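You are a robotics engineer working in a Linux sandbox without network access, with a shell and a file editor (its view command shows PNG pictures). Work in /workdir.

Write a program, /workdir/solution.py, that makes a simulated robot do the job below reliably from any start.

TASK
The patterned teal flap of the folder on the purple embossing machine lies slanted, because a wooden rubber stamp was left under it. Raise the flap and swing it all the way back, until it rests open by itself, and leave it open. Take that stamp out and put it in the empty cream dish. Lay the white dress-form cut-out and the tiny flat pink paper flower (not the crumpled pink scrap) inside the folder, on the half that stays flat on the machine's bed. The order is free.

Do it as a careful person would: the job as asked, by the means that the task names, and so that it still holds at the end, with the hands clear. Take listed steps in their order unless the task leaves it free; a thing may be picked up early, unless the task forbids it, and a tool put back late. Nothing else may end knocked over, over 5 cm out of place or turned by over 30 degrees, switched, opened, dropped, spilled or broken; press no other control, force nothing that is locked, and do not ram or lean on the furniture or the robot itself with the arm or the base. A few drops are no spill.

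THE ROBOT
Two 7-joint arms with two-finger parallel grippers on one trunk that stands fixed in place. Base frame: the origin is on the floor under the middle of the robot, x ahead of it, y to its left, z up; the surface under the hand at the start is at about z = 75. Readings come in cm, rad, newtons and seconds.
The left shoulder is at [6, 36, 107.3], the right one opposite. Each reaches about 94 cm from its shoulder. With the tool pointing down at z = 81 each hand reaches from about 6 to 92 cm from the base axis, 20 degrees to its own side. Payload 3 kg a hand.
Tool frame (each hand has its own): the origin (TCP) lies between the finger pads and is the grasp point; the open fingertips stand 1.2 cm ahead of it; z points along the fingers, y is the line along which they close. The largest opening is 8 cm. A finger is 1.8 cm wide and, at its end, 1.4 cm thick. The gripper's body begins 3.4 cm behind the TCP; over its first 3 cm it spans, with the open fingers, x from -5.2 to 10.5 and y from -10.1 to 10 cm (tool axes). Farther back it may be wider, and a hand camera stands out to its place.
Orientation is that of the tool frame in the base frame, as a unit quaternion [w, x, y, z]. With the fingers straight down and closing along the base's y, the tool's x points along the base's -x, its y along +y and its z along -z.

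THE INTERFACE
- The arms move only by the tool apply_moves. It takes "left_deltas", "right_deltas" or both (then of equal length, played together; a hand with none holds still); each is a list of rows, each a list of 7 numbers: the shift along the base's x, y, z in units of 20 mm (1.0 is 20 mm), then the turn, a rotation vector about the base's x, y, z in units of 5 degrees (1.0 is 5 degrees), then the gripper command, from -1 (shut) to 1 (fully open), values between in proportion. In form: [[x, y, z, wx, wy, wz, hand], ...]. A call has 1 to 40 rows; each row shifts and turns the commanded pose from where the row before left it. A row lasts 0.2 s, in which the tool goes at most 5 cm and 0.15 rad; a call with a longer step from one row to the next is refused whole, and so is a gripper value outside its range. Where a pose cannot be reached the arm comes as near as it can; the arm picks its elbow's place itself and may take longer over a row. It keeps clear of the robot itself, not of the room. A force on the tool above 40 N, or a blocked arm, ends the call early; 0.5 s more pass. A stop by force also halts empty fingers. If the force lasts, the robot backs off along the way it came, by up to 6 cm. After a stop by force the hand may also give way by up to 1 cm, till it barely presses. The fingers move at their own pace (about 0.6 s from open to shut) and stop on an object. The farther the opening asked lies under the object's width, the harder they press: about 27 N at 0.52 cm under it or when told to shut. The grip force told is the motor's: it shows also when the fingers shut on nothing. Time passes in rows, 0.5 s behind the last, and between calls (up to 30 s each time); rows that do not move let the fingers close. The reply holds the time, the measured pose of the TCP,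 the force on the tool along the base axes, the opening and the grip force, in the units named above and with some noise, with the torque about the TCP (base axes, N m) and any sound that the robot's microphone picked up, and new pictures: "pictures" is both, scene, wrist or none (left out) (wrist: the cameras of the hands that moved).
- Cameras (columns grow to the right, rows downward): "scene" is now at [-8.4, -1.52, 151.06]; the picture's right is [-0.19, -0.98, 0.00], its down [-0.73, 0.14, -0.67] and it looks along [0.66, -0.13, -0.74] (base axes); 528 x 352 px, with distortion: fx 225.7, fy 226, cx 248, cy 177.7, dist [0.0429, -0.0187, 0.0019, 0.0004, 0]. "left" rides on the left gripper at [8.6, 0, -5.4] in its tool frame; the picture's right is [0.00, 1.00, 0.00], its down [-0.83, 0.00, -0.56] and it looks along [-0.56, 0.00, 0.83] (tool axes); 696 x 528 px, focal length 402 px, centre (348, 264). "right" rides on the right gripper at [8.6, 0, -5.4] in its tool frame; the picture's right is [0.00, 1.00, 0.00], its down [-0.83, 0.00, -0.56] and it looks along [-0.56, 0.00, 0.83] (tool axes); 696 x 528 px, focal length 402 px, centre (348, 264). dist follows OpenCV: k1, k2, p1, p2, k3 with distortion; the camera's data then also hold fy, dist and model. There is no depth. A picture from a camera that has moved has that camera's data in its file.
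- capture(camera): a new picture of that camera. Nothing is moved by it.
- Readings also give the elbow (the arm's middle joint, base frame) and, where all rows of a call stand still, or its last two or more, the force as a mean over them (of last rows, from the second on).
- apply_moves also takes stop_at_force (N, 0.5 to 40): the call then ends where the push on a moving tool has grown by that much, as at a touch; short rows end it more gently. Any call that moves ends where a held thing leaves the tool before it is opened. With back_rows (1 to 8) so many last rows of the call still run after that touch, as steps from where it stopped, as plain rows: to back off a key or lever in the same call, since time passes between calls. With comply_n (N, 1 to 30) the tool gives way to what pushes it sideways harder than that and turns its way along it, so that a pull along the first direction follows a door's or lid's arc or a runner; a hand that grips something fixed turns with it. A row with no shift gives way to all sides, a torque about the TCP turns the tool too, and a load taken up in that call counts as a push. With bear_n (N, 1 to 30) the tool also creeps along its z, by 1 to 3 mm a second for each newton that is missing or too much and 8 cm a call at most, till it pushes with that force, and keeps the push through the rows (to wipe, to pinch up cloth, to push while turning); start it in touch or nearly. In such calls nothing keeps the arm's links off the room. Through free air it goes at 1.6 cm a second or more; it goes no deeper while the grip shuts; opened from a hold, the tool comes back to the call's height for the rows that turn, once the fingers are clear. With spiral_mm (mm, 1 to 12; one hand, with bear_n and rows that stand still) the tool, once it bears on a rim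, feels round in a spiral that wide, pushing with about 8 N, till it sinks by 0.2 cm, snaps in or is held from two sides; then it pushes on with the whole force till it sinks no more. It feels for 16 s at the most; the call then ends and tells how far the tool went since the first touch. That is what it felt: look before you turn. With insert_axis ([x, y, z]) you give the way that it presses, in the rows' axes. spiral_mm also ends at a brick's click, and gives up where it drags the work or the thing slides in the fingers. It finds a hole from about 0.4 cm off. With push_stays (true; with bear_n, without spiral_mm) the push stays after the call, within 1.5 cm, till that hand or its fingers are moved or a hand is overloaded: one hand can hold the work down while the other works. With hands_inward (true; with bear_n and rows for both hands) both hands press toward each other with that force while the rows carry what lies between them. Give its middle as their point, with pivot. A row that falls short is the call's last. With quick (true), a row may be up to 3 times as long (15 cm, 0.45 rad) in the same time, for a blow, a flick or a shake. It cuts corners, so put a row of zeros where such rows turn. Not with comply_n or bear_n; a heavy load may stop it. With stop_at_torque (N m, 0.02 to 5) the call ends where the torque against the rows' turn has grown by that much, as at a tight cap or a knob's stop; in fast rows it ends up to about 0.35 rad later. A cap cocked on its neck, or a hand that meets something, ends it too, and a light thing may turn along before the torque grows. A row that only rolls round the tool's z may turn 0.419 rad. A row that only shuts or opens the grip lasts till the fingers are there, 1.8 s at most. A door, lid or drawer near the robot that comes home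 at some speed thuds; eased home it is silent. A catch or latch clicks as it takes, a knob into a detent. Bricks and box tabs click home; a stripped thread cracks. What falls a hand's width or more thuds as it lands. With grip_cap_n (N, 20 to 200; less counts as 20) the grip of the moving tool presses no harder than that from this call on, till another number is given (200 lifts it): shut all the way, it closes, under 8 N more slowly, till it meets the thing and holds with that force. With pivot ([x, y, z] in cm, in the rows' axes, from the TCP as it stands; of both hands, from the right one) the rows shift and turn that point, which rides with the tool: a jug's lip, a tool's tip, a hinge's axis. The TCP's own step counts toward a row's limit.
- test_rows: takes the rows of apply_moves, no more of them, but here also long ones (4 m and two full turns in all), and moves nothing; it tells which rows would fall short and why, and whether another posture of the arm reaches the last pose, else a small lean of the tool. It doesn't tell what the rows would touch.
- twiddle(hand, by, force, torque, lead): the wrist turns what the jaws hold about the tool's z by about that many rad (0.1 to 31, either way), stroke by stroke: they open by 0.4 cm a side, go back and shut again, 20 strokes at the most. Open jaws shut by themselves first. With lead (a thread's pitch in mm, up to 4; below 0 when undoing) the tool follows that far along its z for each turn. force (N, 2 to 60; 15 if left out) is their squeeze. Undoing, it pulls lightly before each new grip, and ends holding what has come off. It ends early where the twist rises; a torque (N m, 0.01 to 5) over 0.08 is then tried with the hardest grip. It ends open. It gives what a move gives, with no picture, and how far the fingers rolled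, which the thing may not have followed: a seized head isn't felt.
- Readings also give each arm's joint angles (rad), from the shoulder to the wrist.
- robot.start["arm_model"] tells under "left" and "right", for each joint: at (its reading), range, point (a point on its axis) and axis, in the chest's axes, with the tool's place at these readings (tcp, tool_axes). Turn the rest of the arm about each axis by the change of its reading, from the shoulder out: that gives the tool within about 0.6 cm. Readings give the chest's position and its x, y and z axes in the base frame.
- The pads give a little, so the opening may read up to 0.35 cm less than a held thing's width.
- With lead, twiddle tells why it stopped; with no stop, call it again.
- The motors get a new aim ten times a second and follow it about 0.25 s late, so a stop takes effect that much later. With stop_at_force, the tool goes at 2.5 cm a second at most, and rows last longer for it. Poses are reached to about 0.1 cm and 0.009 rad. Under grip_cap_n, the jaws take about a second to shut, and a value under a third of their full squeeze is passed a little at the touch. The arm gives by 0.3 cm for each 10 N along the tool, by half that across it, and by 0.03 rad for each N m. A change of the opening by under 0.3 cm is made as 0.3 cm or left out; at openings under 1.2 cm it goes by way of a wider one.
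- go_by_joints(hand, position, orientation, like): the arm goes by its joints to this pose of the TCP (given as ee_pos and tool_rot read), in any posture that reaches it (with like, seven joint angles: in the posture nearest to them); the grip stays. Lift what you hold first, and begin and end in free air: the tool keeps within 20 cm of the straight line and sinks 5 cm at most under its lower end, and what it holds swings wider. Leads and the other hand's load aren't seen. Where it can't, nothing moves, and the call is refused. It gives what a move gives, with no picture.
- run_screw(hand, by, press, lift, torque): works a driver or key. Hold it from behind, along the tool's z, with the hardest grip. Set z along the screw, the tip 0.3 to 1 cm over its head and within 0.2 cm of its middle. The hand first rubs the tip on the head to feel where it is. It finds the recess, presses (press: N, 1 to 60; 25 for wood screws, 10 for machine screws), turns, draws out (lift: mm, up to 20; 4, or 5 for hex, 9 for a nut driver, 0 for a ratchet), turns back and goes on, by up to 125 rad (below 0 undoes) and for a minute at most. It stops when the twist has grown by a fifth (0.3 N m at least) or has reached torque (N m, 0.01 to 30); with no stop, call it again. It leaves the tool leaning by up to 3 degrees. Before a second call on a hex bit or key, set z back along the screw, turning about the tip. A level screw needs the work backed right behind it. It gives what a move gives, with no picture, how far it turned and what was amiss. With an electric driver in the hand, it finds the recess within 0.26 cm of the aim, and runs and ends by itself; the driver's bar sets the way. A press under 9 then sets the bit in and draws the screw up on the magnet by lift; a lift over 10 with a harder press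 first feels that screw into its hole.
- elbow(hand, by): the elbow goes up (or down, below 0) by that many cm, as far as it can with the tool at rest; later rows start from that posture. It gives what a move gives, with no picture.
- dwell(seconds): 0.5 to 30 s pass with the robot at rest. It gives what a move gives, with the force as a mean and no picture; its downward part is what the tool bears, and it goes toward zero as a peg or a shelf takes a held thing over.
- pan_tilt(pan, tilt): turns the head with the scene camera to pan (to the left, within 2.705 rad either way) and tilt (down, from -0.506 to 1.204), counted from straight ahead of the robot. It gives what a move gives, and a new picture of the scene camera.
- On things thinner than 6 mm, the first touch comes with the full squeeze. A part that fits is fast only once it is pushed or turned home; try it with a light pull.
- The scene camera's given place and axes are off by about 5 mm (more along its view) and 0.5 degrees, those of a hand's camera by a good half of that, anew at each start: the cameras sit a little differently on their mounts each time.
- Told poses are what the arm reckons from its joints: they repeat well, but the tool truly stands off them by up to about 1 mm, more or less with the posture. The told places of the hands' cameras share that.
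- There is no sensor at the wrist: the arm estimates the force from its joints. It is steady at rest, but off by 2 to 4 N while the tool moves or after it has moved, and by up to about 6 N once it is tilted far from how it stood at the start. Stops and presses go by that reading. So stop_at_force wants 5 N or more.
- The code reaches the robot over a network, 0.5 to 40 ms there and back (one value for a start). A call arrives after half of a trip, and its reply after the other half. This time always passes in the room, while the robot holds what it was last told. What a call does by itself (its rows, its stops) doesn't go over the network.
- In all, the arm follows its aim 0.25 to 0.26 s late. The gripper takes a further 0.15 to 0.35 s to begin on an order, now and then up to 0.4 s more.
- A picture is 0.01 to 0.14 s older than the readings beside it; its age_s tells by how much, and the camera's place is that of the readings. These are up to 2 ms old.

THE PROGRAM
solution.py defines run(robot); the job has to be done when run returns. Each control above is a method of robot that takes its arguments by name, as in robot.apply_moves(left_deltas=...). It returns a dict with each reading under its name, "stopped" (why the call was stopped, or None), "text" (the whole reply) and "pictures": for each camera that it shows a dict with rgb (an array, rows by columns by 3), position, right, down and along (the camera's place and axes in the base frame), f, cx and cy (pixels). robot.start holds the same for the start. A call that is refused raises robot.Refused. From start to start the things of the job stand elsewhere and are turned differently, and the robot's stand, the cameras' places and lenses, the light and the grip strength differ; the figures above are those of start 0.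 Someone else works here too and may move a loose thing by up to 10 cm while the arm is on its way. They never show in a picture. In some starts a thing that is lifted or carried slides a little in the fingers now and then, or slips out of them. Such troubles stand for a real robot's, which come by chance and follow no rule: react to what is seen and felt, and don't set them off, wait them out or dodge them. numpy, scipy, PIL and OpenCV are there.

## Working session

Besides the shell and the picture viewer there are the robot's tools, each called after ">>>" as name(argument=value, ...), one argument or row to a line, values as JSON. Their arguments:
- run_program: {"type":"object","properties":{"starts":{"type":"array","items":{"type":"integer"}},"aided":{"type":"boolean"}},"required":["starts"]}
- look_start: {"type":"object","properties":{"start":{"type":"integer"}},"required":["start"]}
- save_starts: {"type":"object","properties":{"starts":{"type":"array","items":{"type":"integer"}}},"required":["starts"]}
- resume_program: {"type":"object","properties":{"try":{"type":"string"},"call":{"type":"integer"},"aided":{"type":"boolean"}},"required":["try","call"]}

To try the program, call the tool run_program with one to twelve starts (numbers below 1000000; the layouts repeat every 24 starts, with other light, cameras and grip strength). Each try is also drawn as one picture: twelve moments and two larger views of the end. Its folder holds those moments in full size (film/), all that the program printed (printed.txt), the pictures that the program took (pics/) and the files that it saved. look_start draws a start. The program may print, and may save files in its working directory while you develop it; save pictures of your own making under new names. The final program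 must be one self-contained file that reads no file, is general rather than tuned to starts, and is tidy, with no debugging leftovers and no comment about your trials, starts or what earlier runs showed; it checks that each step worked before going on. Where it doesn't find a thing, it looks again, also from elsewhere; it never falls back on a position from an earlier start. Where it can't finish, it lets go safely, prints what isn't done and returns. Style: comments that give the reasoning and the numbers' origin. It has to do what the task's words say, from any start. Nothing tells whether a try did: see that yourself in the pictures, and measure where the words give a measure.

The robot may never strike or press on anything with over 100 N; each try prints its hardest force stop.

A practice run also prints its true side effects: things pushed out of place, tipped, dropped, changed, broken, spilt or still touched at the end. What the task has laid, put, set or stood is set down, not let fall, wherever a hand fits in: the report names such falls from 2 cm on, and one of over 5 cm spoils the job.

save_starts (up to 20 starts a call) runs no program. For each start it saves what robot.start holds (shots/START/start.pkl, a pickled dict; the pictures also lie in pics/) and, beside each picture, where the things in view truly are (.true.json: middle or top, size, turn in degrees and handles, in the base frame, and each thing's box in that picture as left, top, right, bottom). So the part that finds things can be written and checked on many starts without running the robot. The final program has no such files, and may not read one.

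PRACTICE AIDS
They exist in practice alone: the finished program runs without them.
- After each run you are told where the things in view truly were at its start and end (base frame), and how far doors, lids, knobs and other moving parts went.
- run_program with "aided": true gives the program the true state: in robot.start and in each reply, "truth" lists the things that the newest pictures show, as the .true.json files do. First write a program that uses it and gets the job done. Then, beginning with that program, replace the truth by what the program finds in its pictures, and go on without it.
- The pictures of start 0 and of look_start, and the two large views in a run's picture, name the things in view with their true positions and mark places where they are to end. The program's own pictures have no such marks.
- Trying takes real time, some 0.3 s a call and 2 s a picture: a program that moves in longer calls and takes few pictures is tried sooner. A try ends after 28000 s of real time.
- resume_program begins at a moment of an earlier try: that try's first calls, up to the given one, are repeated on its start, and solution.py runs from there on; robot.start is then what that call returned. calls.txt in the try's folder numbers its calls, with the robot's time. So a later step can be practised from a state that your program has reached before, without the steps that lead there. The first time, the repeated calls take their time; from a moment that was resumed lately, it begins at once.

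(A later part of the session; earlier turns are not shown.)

```bash
cd /workdir; ls; wc -l src/*; ls runs | tail -5; ls runs/045_start107 runs/045_start107/film
```

```text
__pycache__
build.sh
dev
pics
runs
shots
solution.py
src
start0
  137 src/1_head.py
  187 src/2_arms.py
  425 src/3_eyes.py
   30 src/3_truth.py
  290 src/4_plan.py
  359 src/5_job.py
   89 src/5_job_aided.py
   70 src/9_dev.py
   38 src/9_drop.py
   34 src/9_exp.py
 1659 total
045_start107
045_start108
045_start109
045_start110
045_start111
runs/045_start107:
calls.txt
film
film.png
log.pkl
out.txt
pics
printed.txt
solution.py

runs/045_start107/film:
00_0s.png
01_24s.png
02_43s.png
03_75s.png
04_86s.png
05_97s.png
06_127s.png
07_145s.png
08_178s.png
09_200s.png
10_245s.png
11_272s.png
```

```bash
cd /workdir; cat src/1_head.py src/2_arms.py
```

```text
"""Open the embossing folder, put the stamp in the dish, lay the dress form and the flower inside.

The flap's hinge has enough friction to hold it near upright, and fully open the flap can overhang
the dish. So the flap is first stood upright, then the stamp is moved, then the flap is eased down
to its stop, and last the two paper things are laid on the flat half.

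Lengths are in cm, angles in degrees. A hand's pose is [x, y, z, yaw, tilt_x, tilt_y]: fingers
down and closing along y, turned by yaw about the vertical, then tilted by that rotation vector.
"""
import itertools
from collections import Counter
from dataclasses import dataclass, replace

import cv2
import numpy as np
from scipy import ndimage, optimize
from scipy.spatial import cKDTree
from scipy.spatial.transform import Rotation

HANDS = ("right", "left")
UP = np.array([0.0, 0.0, 1.0])

# The arm, from robot.start["arm_model"]: upper arm and forearm span 71.9 cm at most (1 cm is
# kept in reserve); the wrist lies 20.7 cm behind the TCP and 8.8 cm off the tool's axis.
ARM_SPAN, WRIST_BACK, WRIST_OFF = 70.9, 20.7, 8.8
TIP = 1.2                       # the fingertips stand this far ahead of the TCP
OPEN = 8.0                      # largest opening
TOUCH = 6.0                     # N; just over the error of the force reading

# Sizes of the things, measured by triangulation in the hand cameras' pictures.
TABLE = 75.0
PLATFORM = TABLE + 2.6          # the machine's white base
BED = TABLE + 3.9               # top of the folder's flat half
HINGE = BED + 0.1
FLAP_HALF, FLAP_WIDTH = 7.75, 13.0      # half its length along the hinge; hinge to free edge
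FLAP_UPRIGHT, FLAP_OPEN = 101.0, 150.0  # friction holds it from 76 to 104; its stop is at 150
DISH_RADIUS, DISH_RIM = 4.5, TABLE + 3.1
# The machine as boxes (along the hinge, across it to the left, height) from the hinge's middle.
MACHINE_BOXES = (
    ((-10.0, 32.5), (-16.2, 3.0), (TABLE, PLATFORM)),       # platform
    ((-8.8, 9.0), (-14.2, 1.0), (TABLE, BED)),              # bed with the flat half
    ((8.3, 17.0), (-16.8, 3.6), (TABLE, TABLE + 12.7)),     # roller housing
    ((10.5, 14.5), (-25.0, -16.8), (TABLE + 7, TABLE + 17)),  # crank
)


class GiveUp(Exception):
    """A step cannot be done; the message says which."""


def turn_z(angle):
    c, s = np.cos(np.radians(angle)), np.sin(np.radians(angle))
    return np.array([[c, -s, 0.0], [s, c, 0.0], [0.0, 0.0, 1.0]])


def unit(vector):
    return vector / np.linalg.norm(vector)


def wrap(angle, period=360.0):
    return (angle + period / 2) % period - period / 2


def make_pose(point, yaw=0.0, lean=0.0, side=0.0):
    """A pose whose fingers lean away from the hand's camera by `lean`, and toward the tool's y by `side`."""
    return np.array([*point, yaw, *(turn_z(yaw) @ [side, -lean, 0.0])[:2]])


def axes_of(pose):
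    tilt = Rotation.from_rotvec([pose[4], pose[5], 0.0], degrees=True).as_matrix()
    return tilt @ turn_z(pose[3]) @ np.diag([-1.0, 1.0, -1.0])


def shifted(pose, shift):
    return pose + np.array([*shift, 0.0, 0.0, 0.0])


def at_height(pose, z):
    return shifted(pose, (0.0, 0.0, z - pose[2]))


def steps_along(path, step, turn):
    """The poses of a path, cut into steps of at most `step` cm and `turn` degrees."""
    poses = [path[0]]
    for a, b in zip(path, path[1:]):
        angle = abs(b[3] - a[3]) + np.linalg.norm(b[4:] - a[4:])
        n = max(1, int(np.ceil(max(np.linalg.norm(b[:3] - a[:3]) / step, angle / turn))))
        poses += [a + (b - a) * k / n for k in range(1, n + 1)]
    return poses


@dataclass
class Machine:
    """Where the middle of the hinge is, which way it runs, and how far the flap is open."""
    x: float
    y: float
    yaw: float
    flap: float

    def to_base(self, points):
        return np.asarray(points, float) @ turn_z(self.yaw).T + [self.x, self.y, 0.0]

    def to_local(self, points):
        return (np.asarray(points, float) - [self.x, self.y, 0.0]) @ turn_z(self.yaw)

    def on_flap(self, along, radius, angle=None):
        angle = np.radians(self.flap if angle is None else angle)
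        return self.to_base([along, -radius * np.cos(angle), HINGE + radius * np.sin(angle)])


@dataclass
class Thing:
    """A loose thing: the middle of its underside, the heading of its length, its size, and how well it
    fitted the pictures. One that has tumbled may lie with its front end raised by any `pitch`."""
    name: str
    foot: np.ndarray
    yaw: float
    size: tuple
    fit: float
    tumbled: bool = False
    pitch: float = 0.0
    face_down: bool = False     # of the flower

    def axes(self):
        return Rotation.from_euler("ZY", [self.yaw, -self.pitch], degrees=True).as_matrix()

    def middle(self):
        return self.foot + self.axes()[:, 2] * self.size[2] / 2

    def box(self):
        length, breadth, height = self.size
        return (-length / 2, length / 2), (-breadth / 2, breadth / 2), (0.0, height)

    def skin(self):
        return self.foot + box_skin(*self.box()) @ self.axes().T


# ---------------------------------------------------------------- moving the arms

class Arms:
    """Moves the hands through poses and keeps the newest readings."""

    def __init__(self, robot):
        self.robot = robot
        self.readings = robot.start
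        self.opening = {hand: OPEN for hand in HANDS}
        chest = np.array(robot.start["chest position"])
        self.shoulder = {hand: chest + robot.start["arm_model"][hand]["point"][0] for hand in HANDS}

    def pose(self, hand):
        w, x, y, z = self.readings[hand + "_tool_rot"]
        return self.pose_with(hand, self.readings[hand + "_ee_pos"], Rotation.from_quat([x, y, z, w]).as_matrix())

    def pose_with(self, hand, point, axes):
        tilt = Rotation.align_vectors([axes[:, 2]], [-UP])[0]
        closing = tilt.inv().apply(axes[:, 1])
        yaw = self.unwound(hand, np.degrees(np.arctan2(-closing[0], closing[1])))
        return np.array([*point, yaw, *tilt.as_rotvec(degrees=True)[:2]])

    def width(self, hand):
        return self.readings[hand + "_grip_width"]

    @staticmethod
    def unwound(hand, yaw):
        """The last joint turns from -209 to 119 degrees, mirrored between the arms: this is yaw
        counted the way round that the joint can go."""
        middle = 70.0 if hand == "right" else -70.0
        return middle + wrap(yaw - middle)

    def wrist(self, hand, pose):
        along = axes_of(pose)[:, 2]
        behind = pose[:3] - WRIST_BACK * along
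        out = behind - self.shoulder[hand]
        out -= (out @ along) * along
        return behind - WRIST_OFF * out / np.linalg.norm(out)

    def reaches(self, hand, pose):
        arm = self.wrist(hand, pose) - self.shoulder[hand]
        twist = (pose[3] - np.degrees(np.arctan2(arm[1], arm[0]))) * (1 if hand == "right" else -1)
        return 30.0 < np.linalg.norm(arm) < ARM_SPAN and -95.0 < twist < 185.0

    def move(self, hand, path, step=3.0, **options):
        """Goes through the poses at `step` cm a row. Returns why it stopped early, or None."""
        poses = steps_along([self.pose(hand), *path], step, turn=7.0)
        rows = []
        for a, b in zip(poses, poses[1:]):
            turn = Rotation.from_matrix(axes_of(b) @ axes_of(a).T).as_rotvec(degrees=True)
            rows.append([*(b[:3] - a[:3]) / 2.0, *turn / 5.0])
        for first in range(0, len(rows), 40):
            if self._send(hand, rows[first:first + 40], **options):
                break
        return self.readings["stopped"]

    def grip(self, hand, opening, **options):
        self.opening[hand] = float(np.clip(opening, 0.0, OPEN))
        self._send(hand, [[0.0] * 6] * 3, **options)

    def _send(self, hand, rows, **options):
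        command = self.opening[hand] / 4.0 - 1.0
        rows = [[float(v) for v in row] + [command] for row in rows]
        self.readings = self.robot.apply_moves(**{hand + "_deltas": rows}, **options)
        return self.readings["stopped"]


# ---------------------------------------------------------------- keeping clear

def box_skin(x, y, z, spacing=0.8):
    """Points on the faces of a box."""
    ticks = [np.linspace(low, high, int(np.ceil((high - low) / spacing)) + 1) for low, high in (x, y, z)]
    grid = np.stack(np.meshgrid(*ticks, indexing="ij"), -1)
    skin = np.ones(grid.shape[:3], bool)
    skin[1:-1, 1:-1, 1:-1] = False
    return grid[skin]


def box_distance(points, box):
    low, high = np.array(box).T
    over = np.maximum(low - points, points - high)
    return np.linalg.norm(np.maximum(over, 0.0), axis=-1) + np.minimum(over.max(-1), 0.0)


def finger_boxes(opening):
    """Pad and shank of each finger, in the tool's axes."""
    parts = (((0.0, 1.4), (-0.9, TIP)), ((0.4, 2.6), (-3.4, -0.9)))
    return [((-0.95, 0.95), tuple(sorted(side * (opening / 2 + y) for y in ys)), z)
            for side in (-1, 1) for ys, z in parts]


# The gripper in its own axes, within the given bounds, as the other hand's camera shows it.
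GRIPPER = np.vstack([box_skin(*box) for box in (
    ((-2.2, 2.2), (-10.1, 10.1), (-6.0, -3.4)),     # body, slim near the fingers
    ((-3.1, 3.1), (-10.3, 10.3), (-10.5, -6.0)),
    ((-4.5, 4.5), (-4.5, 4.5), (-17.0, -10.5)),     # flange
    ((-5.2, -2.8), (-1.6, 1.6), (-8.3, -3.4)),      # box on its back
    ((7.0, 10.6), (-1.6, 1.6), (-8.0, -3.4)),       # camera
    ((3.1, 7.0), (-1.0, 1.0), (-9.5, -5.5)),        # camera bracket
)])
WRIST_RADIUS = 7.0


class Room:
    """What a hand has to keep clear of: table, machine, flap, dish and whatever else stands about."""

    def __init__(self, arms):
        self.arms = arms
        self.machine = None
        self.dish = None
        self.clutter = cKDTree(np.zeros((0, 3)))

    def set_clutter(self, points):
        """Keeps the raised points that are not of the machine or the dish, as columns."""
        unknown = self.distance(points, self.machine, skip=("table", "clutter")) > 1.5
        unknown &= box_distance(self.machine.to_local(points)[:, :2], MACHINE_BOXES[0][:2]) > 1.5
        unknown &= np.linalg.norm(points[:, :2] - self.dish, axis=1) > DISH_RADIUS + 1.5
        tops = np.unique(np.round(points[unknown] * 2) / 2, axis=0)
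        columns = np.vstack([tops - drop * UP for drop in range(10)])
        self.clutter = cKDTree(columns[columns[:, 2] >= TABLE])

    def unclutter(self, thing):
        """A thing that is to be taken is no obstacle."""
        own = (self.clutter.data - thing.middle()) @ turn_z(thing.yaw)
        self.clutter = cKDTree(self.clutter.data[box_distance(own[:, :2], thing.box()[:2]) > 2.5])

    def distance(self, points, machine, skip=()):
        local = machine.to_local(points)
        gaps = [box_distance(local, box) for box in MACHINE_BOXES[2 if "bed" in skip else 0:]]
        if "table" not in skip:
            gaps.append(points[:, 2] - TABLE)
        if "flap" not in skip:
            c, s = np.cos(np.radians(machine.flap)), np.sin(np.radians(machine.flap))
            in_flap = (local - HINGE * UP) @ np.array([[1, 0, 0], [0, -c, s], [0, s, c]]).T
            gaps.append(box_distance(in_flap, ((-FLAP_HALF, FLAP_HALF), (0, FLAP_WIDTH), (-0.1, 0.1))))
            gaps.append(box_distance(in_flap, ((-1.7, 1.7), (0, FLAP_WIDTH + 0.9), (-0.1, 0.2))))
        if self.dish is not None and "dish" not in skip:
            out, over = np.linalg.norm(points[:, :2] - self.dish, axis=1) - DISH_RADIUS, points[:, 2] - DISH_RIM
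            gaps.append(np.hypot(np.maximum(out, 0), np.maximum(over, 0)) + np.minimum(np.maximum(out, over), 0))
        gaps = np.min(gaps, axis=0)
        if "clutter" not in skip:
            # Plain or clear parts show no edges. So clutter counts 1 cm larger than seen, and up to
            # 2 cm beside it and 6 cm over the table the gap counts as barely enough.
            low = points[:, 2] < TABLE + 13.0
            seen = self.clutter.query(points[low], distance_upper_bound=4.0)[0] - 1.0
            beside = self.clutter.query(points[low] * (1, 1, 0) + TABLE * UP, distance_upper_bound=5.0)[0] - 2.0
            doubt = np.maximum(np.maximum(beside, points[low, 2] - TABLE - 6.0), 0.75)
            gaps[low] = np.min([gaps[low], seen, doubt], axis=0)
        return gaps

    def in_dish(self, thing):
        return self.dish is not None and np.linalg.norm(thing.middle()[:2] - self.dish) < DISH_RADIUS - 2.5

    def clearance(self, hand, path, opening, load=None, touch=(), machine=None, enough=0.0):
        """The least gap between hand and room along the path (-inf if out of reach). `load` holds
        points of a carried thing in the tool's axes; `touch` names what fingers and load may meet.
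        It ends early once the gap is under `enough`."""
        machine = machine or self.machine
        poses = steps_along(path, step=2.0, turn=10.0)
        if not all(self.arms.reaches(hand, pose) for pose in poses):
            return -np.inf
        fingers = np.vstack([box_skin(*box) for box in finger_boxes(opening)] + ([] if load is None else [load]))
        least = np.inf
        for pose in poses[::-1]:
            axes = axes_of(pose)
            least = min(least,
                        self.distance(GRIPPER @ axes.T + pose[:3], machine).min(),
                        self.distance(fingers @ axes.T + pose[:3], machine, touch).min(),
                        self.distance(self.arms.wrist(hand, pose)[None], machine)[0] - WRIST_RADIUS)
            if least < enough:
                break
        return least


def best_option(options, clearance, wanted=1.5, least=0.7):
    """The best of (cost, option) pairs, where each cm of clearance missing to `wanted` costs 40;
    (inf, None) if none has `least`, which covers the error of what is seen and of the hand's points."""
    best, best_cost = None, np.inf
    for cost, option in sorted(options, key=lambda pair: pair[0]):
        if cost >= best_cost:
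            break
        gap = clearance(option, least)
        if gap >= least and cost + 40 * max(0.0, wanted - gap) < best_cost:
            best, best_cost = option, cost + 40 * max(0.0, wanted - gap)
    return best_cost, best
```

```bash
cd /workdir; cat src/3_eyes.py
```

```text
# ---------------------------------------------------------------- seeing

class View:
    """A picture of a hand's camera as log brightness and two log colour ratios, which shadows
    hardly change. The fingers' grey shanks give the white balance."""

    def __init__(self, picture, pose, opening, load=None):
        self.pose = pose
        self.position = np.array(picture["position"], float)
        self.axes = np.array([picture[name] for name in ("right", "down", "along")])
        self.focal, self.centre = picture["f"], np.array([picture["cx"], picture["cy"]])
        self.burnt = picture["rgb"][..., 1] > 250
        logs = np.log(cv2.GaussianBlur(picture["rgb"].astype(np.float32), (0, 0), 0.8) + 3.0)
        self.colours = np.dstack([logs[..., 1], logs[..., 0] - logs[..., 1], logs[..., 2] - logs[..., 1]])
        shanks = np.array([[0.95, side * (opening / 2 + 1.3), -1.65] for side in (-1, 1)]) @ axes_of(pose).T + pose[:3]
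        patches = [self.colours[v - 12:v + 12, u - 12:u + 12, 1:].reshape(-1, 2) for u, v in self.project(shanks).astype(int)]
        self.colours[..., 1:] -= np.median(np.vstack(patches), axis=0)
        self.free = np.ones(self.burnt.shape, bool)
        for points in [box_skin(*box, 9.0) for box in finger_boxes(opening)] + ([] if load is None else [load]):
            self.hide(points @ axes_of(pose).T + pose[:3], 10)

    def hide(self, points, margin):
        """What lies behind these points' hull, or within `margin` pixels of it, counts as not seen."""
        cover = np.zeros(self.free.shape, np.uint8)
        cv2.fillConvexPoly(cover, cv2.convexHull(self.project(points).astype(np.int32)), 1)
        self.free &= cv2.dilate(cover, np.ones((2 * margin + 1,) * 2, np.uint8)) == 0

    def project(self, points):
        ahead = (points - self.position) @ self.axes.T
        return self.centre + self.focal * ahead[..., :2] / np.maximum(ahead[..., 2:], 0.5)

    def ray(self, pixel):
        ray = np.array([*(pixel - self.centre) / self.focal, 1.0]) @ self.axes
        return ray / np.linalg.norm(ray)

    def on_level(self, point, z):
        """Where the line of sight through the point is at height z."""
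        ray = point - self.position
        return self.position + ray * (z - self.position[2]) / ray[..., 2:]

    def mount_error(self):
        """How far the camera is from its told place, in the tool's axes. Each wide-open finger shows
        a "<" where its black pad meets the grey shank, and the corner's place on the tool is known."""
        axes = axes_of(self.pose)
        across, targets = [], []
        for side in (1, -1):
            grey = self.colours[:, ::side, 0]
            fall = np.clip(np.roll(grey, 2, 1) - np.roll(grey, -2, 1), -0.6, 0.6)
            mark = cv2.polylines(np.zeros((101, 101), np.float32), [np.array([[73, 1], [50, 50], [71, 85]])], False, 1.0)
            fit = cv2.filter2D(fall, -1, mark)[398:478, 75:155]     # 40 px, or 0.8 cm, round its usual place
            v, u = np.add(np.unravel_index(fit.argmax(), fit.shape), (398, 75))
            ray = self.ray(np.array([u if side == 1 else grey.shape[1] - 1 - u, v])) @ axes
            across.append(np.eye(3) - np.outer(ray, ray))
            targets.append(across[-1] @ [0.8, -4.9 * side, -0.47])
        return np.linalg.solve(sum(across), sum(targets)) - (self.position - self.pose[:3]) @ axes

    def sample(self, points, pixel):
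        """The colours at a map of points that lie `pixel` cm apart, and which of them are seen."""
        where = self.project(points).astype(np.float32)
        blur = 0.4 * pixel * self.focal / np.linalg.norm(points.mean((0, 1)) - self.position)
        colours = cv2.remap(cv2.GaussianBlur(self.colours, (0, 0), blur), where, None, cv2.INTER_LINEAR,
                            borderMode=cv2.BORDER_REPLICATE)
        return colours, cv2.remap(self.free.astype(np.float32), where, None, cv2.INTER_NEAREST)

    def teal(self):
        """From -1 (not teal) to 1; the folder's red-to-green ratio is -0.18, that of grey 0.02. Glare
        tells nothing, and nor does the purple housing, whose blue shows through the flap."""
        vote = np.clip((-0.06 - self.colours[..., 1]) / 0.05, -1.0, 1.0)
        return np.where(self.burnt | (self.colours[..., 2] > 0.08), np.maximum(vote, 0.0), vote) * self.free


def folder_sheets(machine):
    """The corners of the flat half and of the flap."""
    return [np.array([machine.on_flap(side * FLAP_HALF, radius, angle) for side, radius in
                      ((-1, 0.0), (1, 0.0), (1, FLAP_WIDTH), (-1, FLAP_WIDTH))]) for angle in (0.0, machine.flap)]


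def fit_machine(views, guess, fixed):
    """Lays the folder's two sheets over what is teal in the views; if `fixed`, only the flap may
    move. Returns the machine, and the share of the sheets that is teal less the share that is not."""
    votes = [cv2.resize(view.teal(), None, fx=0.5, fy=0.5, interpolation=cv2.INTER_AREA) for view in views]

    def covers(machine):
        for view, vote in zip(views, votes):
            cover = np.zeros(vote.shape, np.uint8)
            for sheet in folder_sheets(machine):
                cv2.fillConvexPoly(cover, np.round((view.project(sheet) - 0.5) * 8).astype(np.int32), 1, shift=4)
            yield vote[cover > 0]

    def misfit(values):
        return -sum(inside.sum() for inside in covers(Machine(*values)))

    def refined(values, spread):
        simplex = values + spread * np.vstack([np.zeros(4), np.diag([2.0, 2.0, 4.0, 12.0])])
        return optimize.minimize(misfit, values, method="Nelder-Mead",
                                 options=dict(initial_simplex=simplex, xatol=0.05, fatol=5.0)).x

    place = guess.x, guess.y, guess.yaw
    if fixed:
        fits = [(*place, flap) for flap in np.arange(0.0, 160.0)]
    else:
        fits = [refined(refined(np.array([*place, flap]), 1.0), 0.3) for flap in (20.0, 60.0, 100.0, 150.0)]
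    machine = Machine(*min(fits, key=misfit))
    inside = np.concatenate(list(covers(machine)))
    return machine, inside.sum() / (np.abs(inside).sum() + 1000.0)


@dataclass
class Looks:
    """The outline of a thing's top round the point where it is held, the turn after which that
    repeats, its size, and its two colour ratios."""
    outline: np.ndarray
    period: float
    size: tuple
    colour: tuple


def rosette(radius, petals=0.0):
    angles = np.radians(np.arange(0, 360, 6))
    return (radius + petals * np.cos(5 * angles))[:, None] * np.column_stack([np.cos(angles), np.sin(angles)])


# One side of the dress form, from its foot over hips, waist and bust to its neck.
FORM_SIDE = np.array([(-4.7, 1.03), (-4.55, 1.03), (-4.3, 0.45), (-3.7, 0.28), (-2.55, 0.25), (-2.5, 1.05),
                      (-2.35, 1.33), (-1.8, 1.43), (-1.0, 1.3), (0.2, 0.85), (0.7, 0.87), (1.5, 1.25), (2.05, 1.3),
                      (2.35, 1.13), (2.45, 0.38), (2.9, 0.2), (3.2, 0.3), (3.5, 0.22), (3.65, 0.05)])
LOOKS = {
    "form": Looks(np.vstack([FORM_SIDE, FORM_SIDE[::-1] * (1, -1)]), 360, (8.4, 2.4, 0.3), (0.02, -0.03)),
    "flower": Looks(rosette(0.92, 0.1), 72, (2.0, 2.0, 0.5), (0.26, 0.06)),
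    "stamp": Looks(np.array([(1, 1), (-1, 1), (-1, -1), (1, -1)]) * (2.83, 1.53), 180, (5.8, 3.2, 2.6), (0.14, -0.29)),
    "dish": Looks(rosette(DISH_RADIUS), 6, (9.0, 9.0, DISH_RIM - TABLE), (0.07, -0.06)),
}
RUBBER = (0.8, -0.2)    # the colour of the stamp's underside
FLOWER_BASE = 0.8       # across the white disc under the flower


def footprint(thing):
    """Points that cover the form or the flower where it lies."""
    outline = LOOKS[thing.name].outline
    points = np.vstack([a + (b - a) * np.linspace(0, 1, 4)[:, None] for a, b in zip(outline, np.roll(outline, 1, 0))])
    points = np.vstack([points * (1.0, squeeze) for squeeze in (1.0, 0.6, 0.2)])
    return thing.foot + np.column_stack([points, np.zeros(len(points))]) @ thing.axes().T


def level_map(middle, reach, pixel):
    ticks = np.arange(-round(reach / pixel), round(reach / pixel) + 1) * pixel
    return middle + np.dstack([*np.meshgrid(ticks, ticks), np.zeros((len(ticks),) * 2)])


def slopes(image):
    """The gradient as complex numbers; a colour ratio's step counts three times that of brightness."""
    image = cv2.GaussianBlur(image * np.float32([1, 3, 3]) if image.ndim == 3 else image, (0, 0), 0.8)
    return cv2.Scharr(image, -1, 1, 0, scale=1 / 16) + 1j * cv2.Scharr(image, -1, 0, 1, scale=1 / 16)


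def edge_field(colours):
    """Squaring a slope doubles its angle, so that bright on dark and dark on bright count alike; the
    division lets all steps over about 0.15 count alike."""
    squares = slopes(colours) ** 2
    return squares.sum(-1) / (cv2.dilate(np.abs(squares).sum(-1), np.ones((5, 5))) + 0.15 ** 2)


def likeness(colours, colour, spread):
    return np.exp(-((colours[..., 1:] - np.float32(colour)) ** 2).sum(-1) / (2 * spread ** 2))


def stencil(outline, pixel):
    """Weights that average over an outline's inside, and over the edge field along its rim."""
    half = int(np.abs(outline).max() / pixel) + 4
    fine = np.zeros((8 * half + 4,) * 2, np.float32)
    cv2.fillPoly(fine, [np.round(outline / pixel * 4 + 4 * half + 1.5).astype(np.int32)], 1.0)
    inside = cv2.resize(fine, None, fx=0.25, fy=0.25, interpolation=cv2.INTER_AREA)
    rim = slopes(inside) ** 2
    return inside / inside.sum(), rim / np.abs(rim).sum()


def match(view, colour, outlines, points, pixel, allowed, count):
    """The places in a level map where sharp edges run all round one of the outlines (by yaw) and
    the colour inside is right: (fit, point, yaw), best first. A true thing fits by 0.35 to 0.65."""
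    colours, seen = view.sample(points, pixel)
    edges, alike = seen * edge_field(colours), seen * likeness(colours, colour, 0.11)

    def mean(image, weights):
        return cv2.filter2D(image, -1, weights, borderType=cv2.BORDER_CONSTANT)

    stencils = {yaw: stencil(outline, pixel) for yaw, outline in outlines.items()}
    fits = np.array([(mean(edges.real, rim.real) + mean(edges.imag, rim.imag)) / np.maximum(mean(seen, np.abs(rim)), 0.7)
                     * np.sqrt(np.clip(mean(alike, inside) / np.maximum(mean(seen, inside), 0.5), 0, 1))
                     for inside, rim in stencils.values()])
    best = fits.max(0)
    best *= allowed & (best == ndimage.maximum_filter(best * allowed, 9))
    found = []
    for v, u in zip(*np.unravel_index(np.argsort(-best, axis=None)[:count], best.shape)):
        # Chance fits lack a side or two: the geometric mean over eight sectors of the rim shows that.
        yaw = list(stencils)[fits[:, v, u].argmax()]
        rim = stencils[yaw][1]
        half = len(rim) // 2
        edge, shown = (np.pad(image, half)[v:v + len(rim), u:u + len(rim)] for image in (edges, seen))
        down, right = np.mgrid[-half:half + 1, -half:half + 1]
        sector = ((np.degrees(np.arctan2(down, right)) - yaw + 22.5) % 360 // 45).astype(int).ravel()
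        weight = np.bincount(sector, (shown * np.abs(rim)).ravel()) + 1e-9
        support = np.maximum(np.bincount(sector, (edge * rim.conj()).real.ravel()) / weight, 0.02)
        evenness = np.exp(np.average(np.log(support), weights=weight)) / np.average(support, weights=weight)
        found.append((best[v, u] * evenness, points[v, u], yaw))
    return sorted(found, key=lambda fit: -fit[0])


def sightings(view, name, middle, reach, allowed):
    """The best fits of a thing whose top is level with `middle`: on a coarse map, then on a fine one."""
    looks = LOOKS[name]

    def turned(yaws):
        return {yaw: looks.outline @ turn_z(yaw)[:2, :2].T for yaw in yaws}

    points = level_map(middle, reach, 0.2)
    coarse = match(view, looks.colour, turned(range(0, looks.period, 12)), points, 0.2, allowed(points), 12)
    for _, point, yaw in [fit for fit in coarse[:3] if fit[0] > 0.1]:
        outlines = turned([0] if name == "dish" else range(yaw - 12, yaw + 13, 2))
        slack = 0.6
        if name == "stamp":     # the wooden sides, 2.2 cm high, are of the top's colour and join its outline
            slack = 1.5
            for turn, top in outlines.items():
                foot = view.on_level(point + np.column_stack([top, [-2.2] * 4]), point[2]) - point
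                outlines[turn] = cv2.convexHull(np.float32([*top, *foot[:, :2]]))[:, 0]
        near = level_map(point, looks.size[0] / 2 + 3.0, 0.08)
        yield match(view, looks.colour, outlines, near, 0.08, np.linalg.norm(near - point, axis=-1) < slack, 1)[0]


class WireFrame:
    """The stamp or the form as edges and coloured spots, to be fitted in any attitude."""

    def __init__(self, name):
        self.stamp = name == "stamp"
        self.colours = LOOKS[name].colour, RUBBER
        if self.stamp:      # a box: wood all round, but for its underside and a stripe along that
            half = np.diag([*LOOKS[name].outline[0], 1.25])
            edges = [(n + m - half[k], n + m + half[k], n, m) for k in range(3)
                     for n in (half[k - 1], -half[k - 1]) for m in (half[k - 2], -half[k - 2])]
            sides = [*half[:2], *-half[:2]]
            spots = [(n + 0.2 * UP, n, 0) for n in sides] + [(n - 1.1 * UP, n, 1) for n in sides]
            spots += [(way * half[2] + (x, 0, 0), way * UP, way < 0) for way in (1, -1) for x in (-1.8, 1.8)]
        else:
            corners = np.pad(LOOKS[name].outline, ((0, 0), (0, 1)))
            edges = [(a, b, UP, -UP) for a, b in zip(corners, np.roll(corners, 1, 0))]
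            spots = [((x, 0, 0), UP, 0) for x in (-1.8, 0.0, 1.8)]
        rows = []           # a point on an edge, the edge's direction, the normals of its two faces
        for a, b, *normals in edges:
            count = round(np.linalg.norm(b - a) / (0.9 if self.stamp else 0.45))
            rows += [[a + (b - a) * (k + 0.5) / count, *map(unit, (b - a, *normals))] for k in range(count)]
        self.points, self.ways, *self.normals = np.float32(rows).transpose(1, 0, 2)
        x, y, z = self.ways.T
        direction = np.where(z, 1, np.round(np.arctan2(y, x) / (np.pi / 4)) % 4)
        self.groups = np.float32(direction[:, None] == np.unique(direction))
        self.spots, self.spot_normals = np.float32([(spot, unit(normal)) for spot, normal, _ in spots]).transpose(1, 0, 2)
        self.spot_colours = np.eye(2)[[int(colour) for *_, colour in spots]]

    def scores(self, axes, middles, views, fields):
        """For many poses: how well the edges in sight are borne out, times how right the colours are."""
        support = count = colour = weight = 0.0
        for view, (edges, alike) in zip(views, fields):
            turned = np.float32(view.axes @ axes).swapaxes(1, 2)
            origin = np.float32((middles - view.position) @ view.axes.T)[:, None]
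            eye = -(turned * origin).sum(-1) / np.linalg.norm(origin, axis=-1)

            def sample(image, points):
                ahead = points @ turned + origin
                flat = ahead[..., :2] / ahead[..., 2:]
                return cv2.remap(image, np.float32(flat * view.focal + view.centre), None, cv2.INTER_LINEAR), flat

            found, flat = sample(edges, self.points)
            way = self.ways @ turned
            du, dv = np.moveaxis(way[..., :2] - flat * way[..., 2:], -1, 0)
            along = (found[..., 0] * (dv ** 2 - du ** 2) - found[..., 1] * 2 * du * dv) / (du ** 2 + dv ** 2 + 1e-9)
            shown = np.maximum(*(eye @ normals.T for normals in self.normals)) > (0.05 if self.stamp else 0.5)
            support, count = support + (shown * along) @ self.groups, count + (shown * found[..., 2]) @ self.groups
            facing = np.maximum(eye @ self.spot_normals.T, 0.0) * found[..., 2].mean(1)[:, None]
            colour = colour + (facing * (sample(alike, self.spots)[0] * self.spot_colours).sum(-1)).sum(1)
            weight = weight + facing.sum(1)
        # Edges of every direction have to be there, and a third of them has to be in sight.
        support = np.maximum(support, 0.0) / np.maximum(count, 0.35 * len(views) * self.groups.sum(0))
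        return np.exp(np.log(support + 0.02).mean(1)) * np.sqrt(colour / np.maximum(weight, 0.1))

    def fit(self, views, place, reach):
        """Scores random poses round the place, and improves the best by random steps, on ever sharper
        pictures. Returns the best score (0.27 to 0.5 for the true thing), and its axes and middle."""
        random = np.random.default_rng(0)
        tries, limits = int(40000 + 500 * reach ** 2), (180, 90, 180) if self.stamp else (180, 45, 0)
        middles = random.uniform((*place[:2] - reach, TABLE + 0.3), (*place[:2] + reach, BED + 3.0), (tries, 3))
        axes = Rotation.from_euler("ZYX", random.uniform(-1, 1, (tries, 3)) * limits, degrees=True).as_matrix()
        for blur, kept, rounds in ((0.5, 10000, 6), (0.3, 2000, 20), (0.15, 300, 60), (0.07, 40, 100)):     # blur in cm
            fields = []
            for view in views:
                edges = edge_field(view.colours) * view.free
                images = np.dstack([edges.real, edges.imag, *(likeness(view.colours, c, 0.18) for c in self.colours)])
                images = cv2.GaussianBlur(images, (0, 0), blur * view.focal / np.linalg.norm(middles.mean(0) - view.position))
                fields.append((np.dstack([images[..., :2], np.float32(view.free)]), images[..., 2:].copy()))
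            scores = np.concatenate([self.scores(axes[k:k + 20000], middles[k:k + 20000], views, fields)
                                     for k in range(0, len(axes), 20000)])
            best = np.argsort(-scores)[:kept]
            scores, axes, middles = scores[best], axes[best], middles[best]
            for _ in range(rounds):
                shift, turn = blur * random.normal(size=(2, kept, 3)) * random.uniform(0.2, 1.2, (kept, 1))
                new = Rotation.from_rotvec(turn / 2.5).as_matrix() @ axes, middles + shift
                new_scores = self.scores(*new, views, fields)
                better = new_scores > scores
                scores[better], axes[better], middles[better] = new_scores[better], new[0][better], new[1][better]
        return scores.max(), axes[scores.argmax()], middles[scores.argmax()]


def raised_points(first, others, middle, reach):
    """Points that stand over the table: where the first view's edges agree with those of the other
    views at a height of 1 to 10 cm, and clearly better than on the table or the floor."""
    pixel = 0.15
    points = level_map(middle, reach, pixel)
    colours, seen = first.sample(points, pixel)
    mine = slopes(colours)

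    def common(a, b):
        return cv2.GaussianBlur((a * b.conj()).real.sum(-1), (0, 0), 3.5)

    levels = np.array([0.0, *np.arange(TABLE, TABLE + 10.1, 0.25)])
    strength = common(mine, mine) + 0.06 ** 2
    votes, voters = np.zeros((2, len(levels), *seen.shape))
    for other, (k, z) in itertools.product(others, enumerate(levels)):
        colours, also_seen = other.sample(first.on_level(points, z), pixel)
        theirs = slopes(colours)
        also_seen = cv2.erode(also_seen, np.ones((9, 9)))
        votes[k] += also_seen * common(mine, theirs) / np.sqrt(strength * (common(theirs, theirs) + 0.06 ** 2))
        voters[k] += also_seen
    agreement = votes / np.maximum(voters, 1)
    height, best = levels[agreement.argmax(0)], agreement.max(0)
    sure = (cv2.erode(seen, np.ones((9, 9))) * voters[1] > 0) & (height >= TABLE + 1.0)
    sure &= (best > 0.75) & (best > agreement[:3].max(0) + 0.25)
    sure = ndimage.binary_opening(sure, np.ones((3, 3))) & ((np.abs(mine) ** 2).sum(-1) > strength)
    return first.on_level(points[sure], height[sure][:, None])


class Eyes:
    """Takes pictures with the hands and finds things in them."""

    SURE = 0.3      # chance fits stay under this

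    def __init__(self, robot, arms, room):
        self.robot, self.arms, self.room = robot, arms, room
        self.mount_errors = {hand: [] for hand in HANDS}
        self.first_views = [self.view(hand, robot.start["pictures"][hand]) for hand in HANDS]

    def view(self, hand, picture, load=None):
        view = View(picture, self.arms.pose(hand), self.arms.width(hand), load)
        if self.arms.width(hand) > OPEN - 0.1:
            self.mount_errors[hand].append(view.mount_error())
        if self.mount_errors[hand]:
            view.position += axes_of(view.pose) @ np.median(self.mount_errors[hand], axis=0)
        return view

    def look(self, hand, load=None):
        return self.view(hand, self.robot.capture(camera=hand)["pictures"][hand], load)

    @staticmethod
    def rough_machine(views):
        """A first guess from the largest teal patch, if it has at least a fifth of the folder's area."""
        best, best_area = None, 40.0
        for view in views:
            _, _, stats, middles = cv2.connectedComponentsWithStats((view.teal() > 0.5).astype(np.uint8))
            for count, pixel in zip(stats[1:, cv2.CC_STAT_AREA], middles[1:]):
                ray = view.ray(pixel)
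                if ray[2] < -0.4:
                    point = view.on_level(view.position + ray, BED + 2.0)
                    area = count * ((point - view.position) @ view.axes[2] / view.focal) ** 2
                    if area > best_area:
                        best, best_area = Machine(point[0], point[1] + FLAP_WIDTH / 2, 0.0, 20.0), area
        return best

    def supports(self, name):
        """What the thing may lie on: its height, the middle and reach of the search, and where it is. The
        platform's ledge is so narrow that what lies on it leans on the bed, and is taken at that height."""
        machine, dish = self.room.machine, self.room.dish

        def on_machine(points):
            return box_distance(machine.to_local(points)[..., :2], MACHINE_BOXES[0][:2]) < 0

        def in_dish(points):
            return np.linalg.norm(points[..., :2] - dish, axis=-1) < DISH_RADIUS

        desk, bed = machine.to_base([-14.0, -6.0, 0.0])[:2], machine.to_base([0.0, -6.5, 0.0])[:2]
        if name == "dish":
            return [(TABLE, desk, 32.0, lambda points: ~on_machine(points))]
        return [(TABLE, desk, 32.0, lambda points: ~on_machine(points) & ~in_dish(points)),
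                (TABLE + (1.2 if name == "stamp" else 0.7), dish, 9.0, in_dish),
                (BED, bed, 15.0, on_machine)]

    def find(self, name, views):
        """The thing where it fits best, on any support and in any of the views; or None."""
        size = LOOKS[name].size
        things = [Thing(name, top - size[2] * UP, yaw, size, fit)
                  for view, (level, middle, reach, allowed) in itertools.product(views, self.supports(name))
                  for fit, top, yaw in sightings(view, name, np.array([*middle, level + size[2]]), reach, allowed)
                  if fit > self.SURE]
        thing = max(things, key=lambda thing: thing.fit, default=None)
        if thing and name == "flower":      # face down, it shows its white base
            top = thing.foot + size[2] * UP
            near = level_map(top, 2.0, 0.06)
            fit, base, _ = max((match(view, (0.02, -0.02), {0: rosette(FLOWER_BASE / 2)}, near, 0.06,
                                      np.linalg.norm(near - top, axis=-1) < 0.6, 1)[0] for view in views),
                               key=lambda found: found[0])
            if fit > self.SURE:
                return replace(thing, foot=base - size[2] * UP, face_down=True)
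        return thing

    def find_tumbled(self, name, views, place, reach):
        """The stamp or the form within `reach` of a place, lying any way up or leaning on something; or None."""
        fit, axes, middle = WireFrame(name).fit(views, place, reach)
        if fit < 0.24:
            return None
        # Across the stamp is taken the more level of its length and breadth, for the pads to close along.
        across = 0 if name == "stamp" and abs(axes[2, 0]) < abs(axes[2, 1]) + 0.25 else 1
        yaw = np.degrees(np.arctan2(-axes[0, across], axes[1, across]))
        back, _, up = -axes[:, 2] @ turn_z(yaw) * (1, 1, -1)
        pitch = np.degrees(np.arctan2(back, up))
        if abs(wrap(pitch, 90.0)) < 12.0:       # the fit errs by up to 10 degrees
            pitch = 90.0 * round(pitch / 90.0)
        size = LOOKS[name].size
        thing = Thing(name, middle, yaw, (size[1 - across], size[across], size[2]), fit, True, pitch)
        return replace(thing, foot=2 * middle - thing.middle())
```

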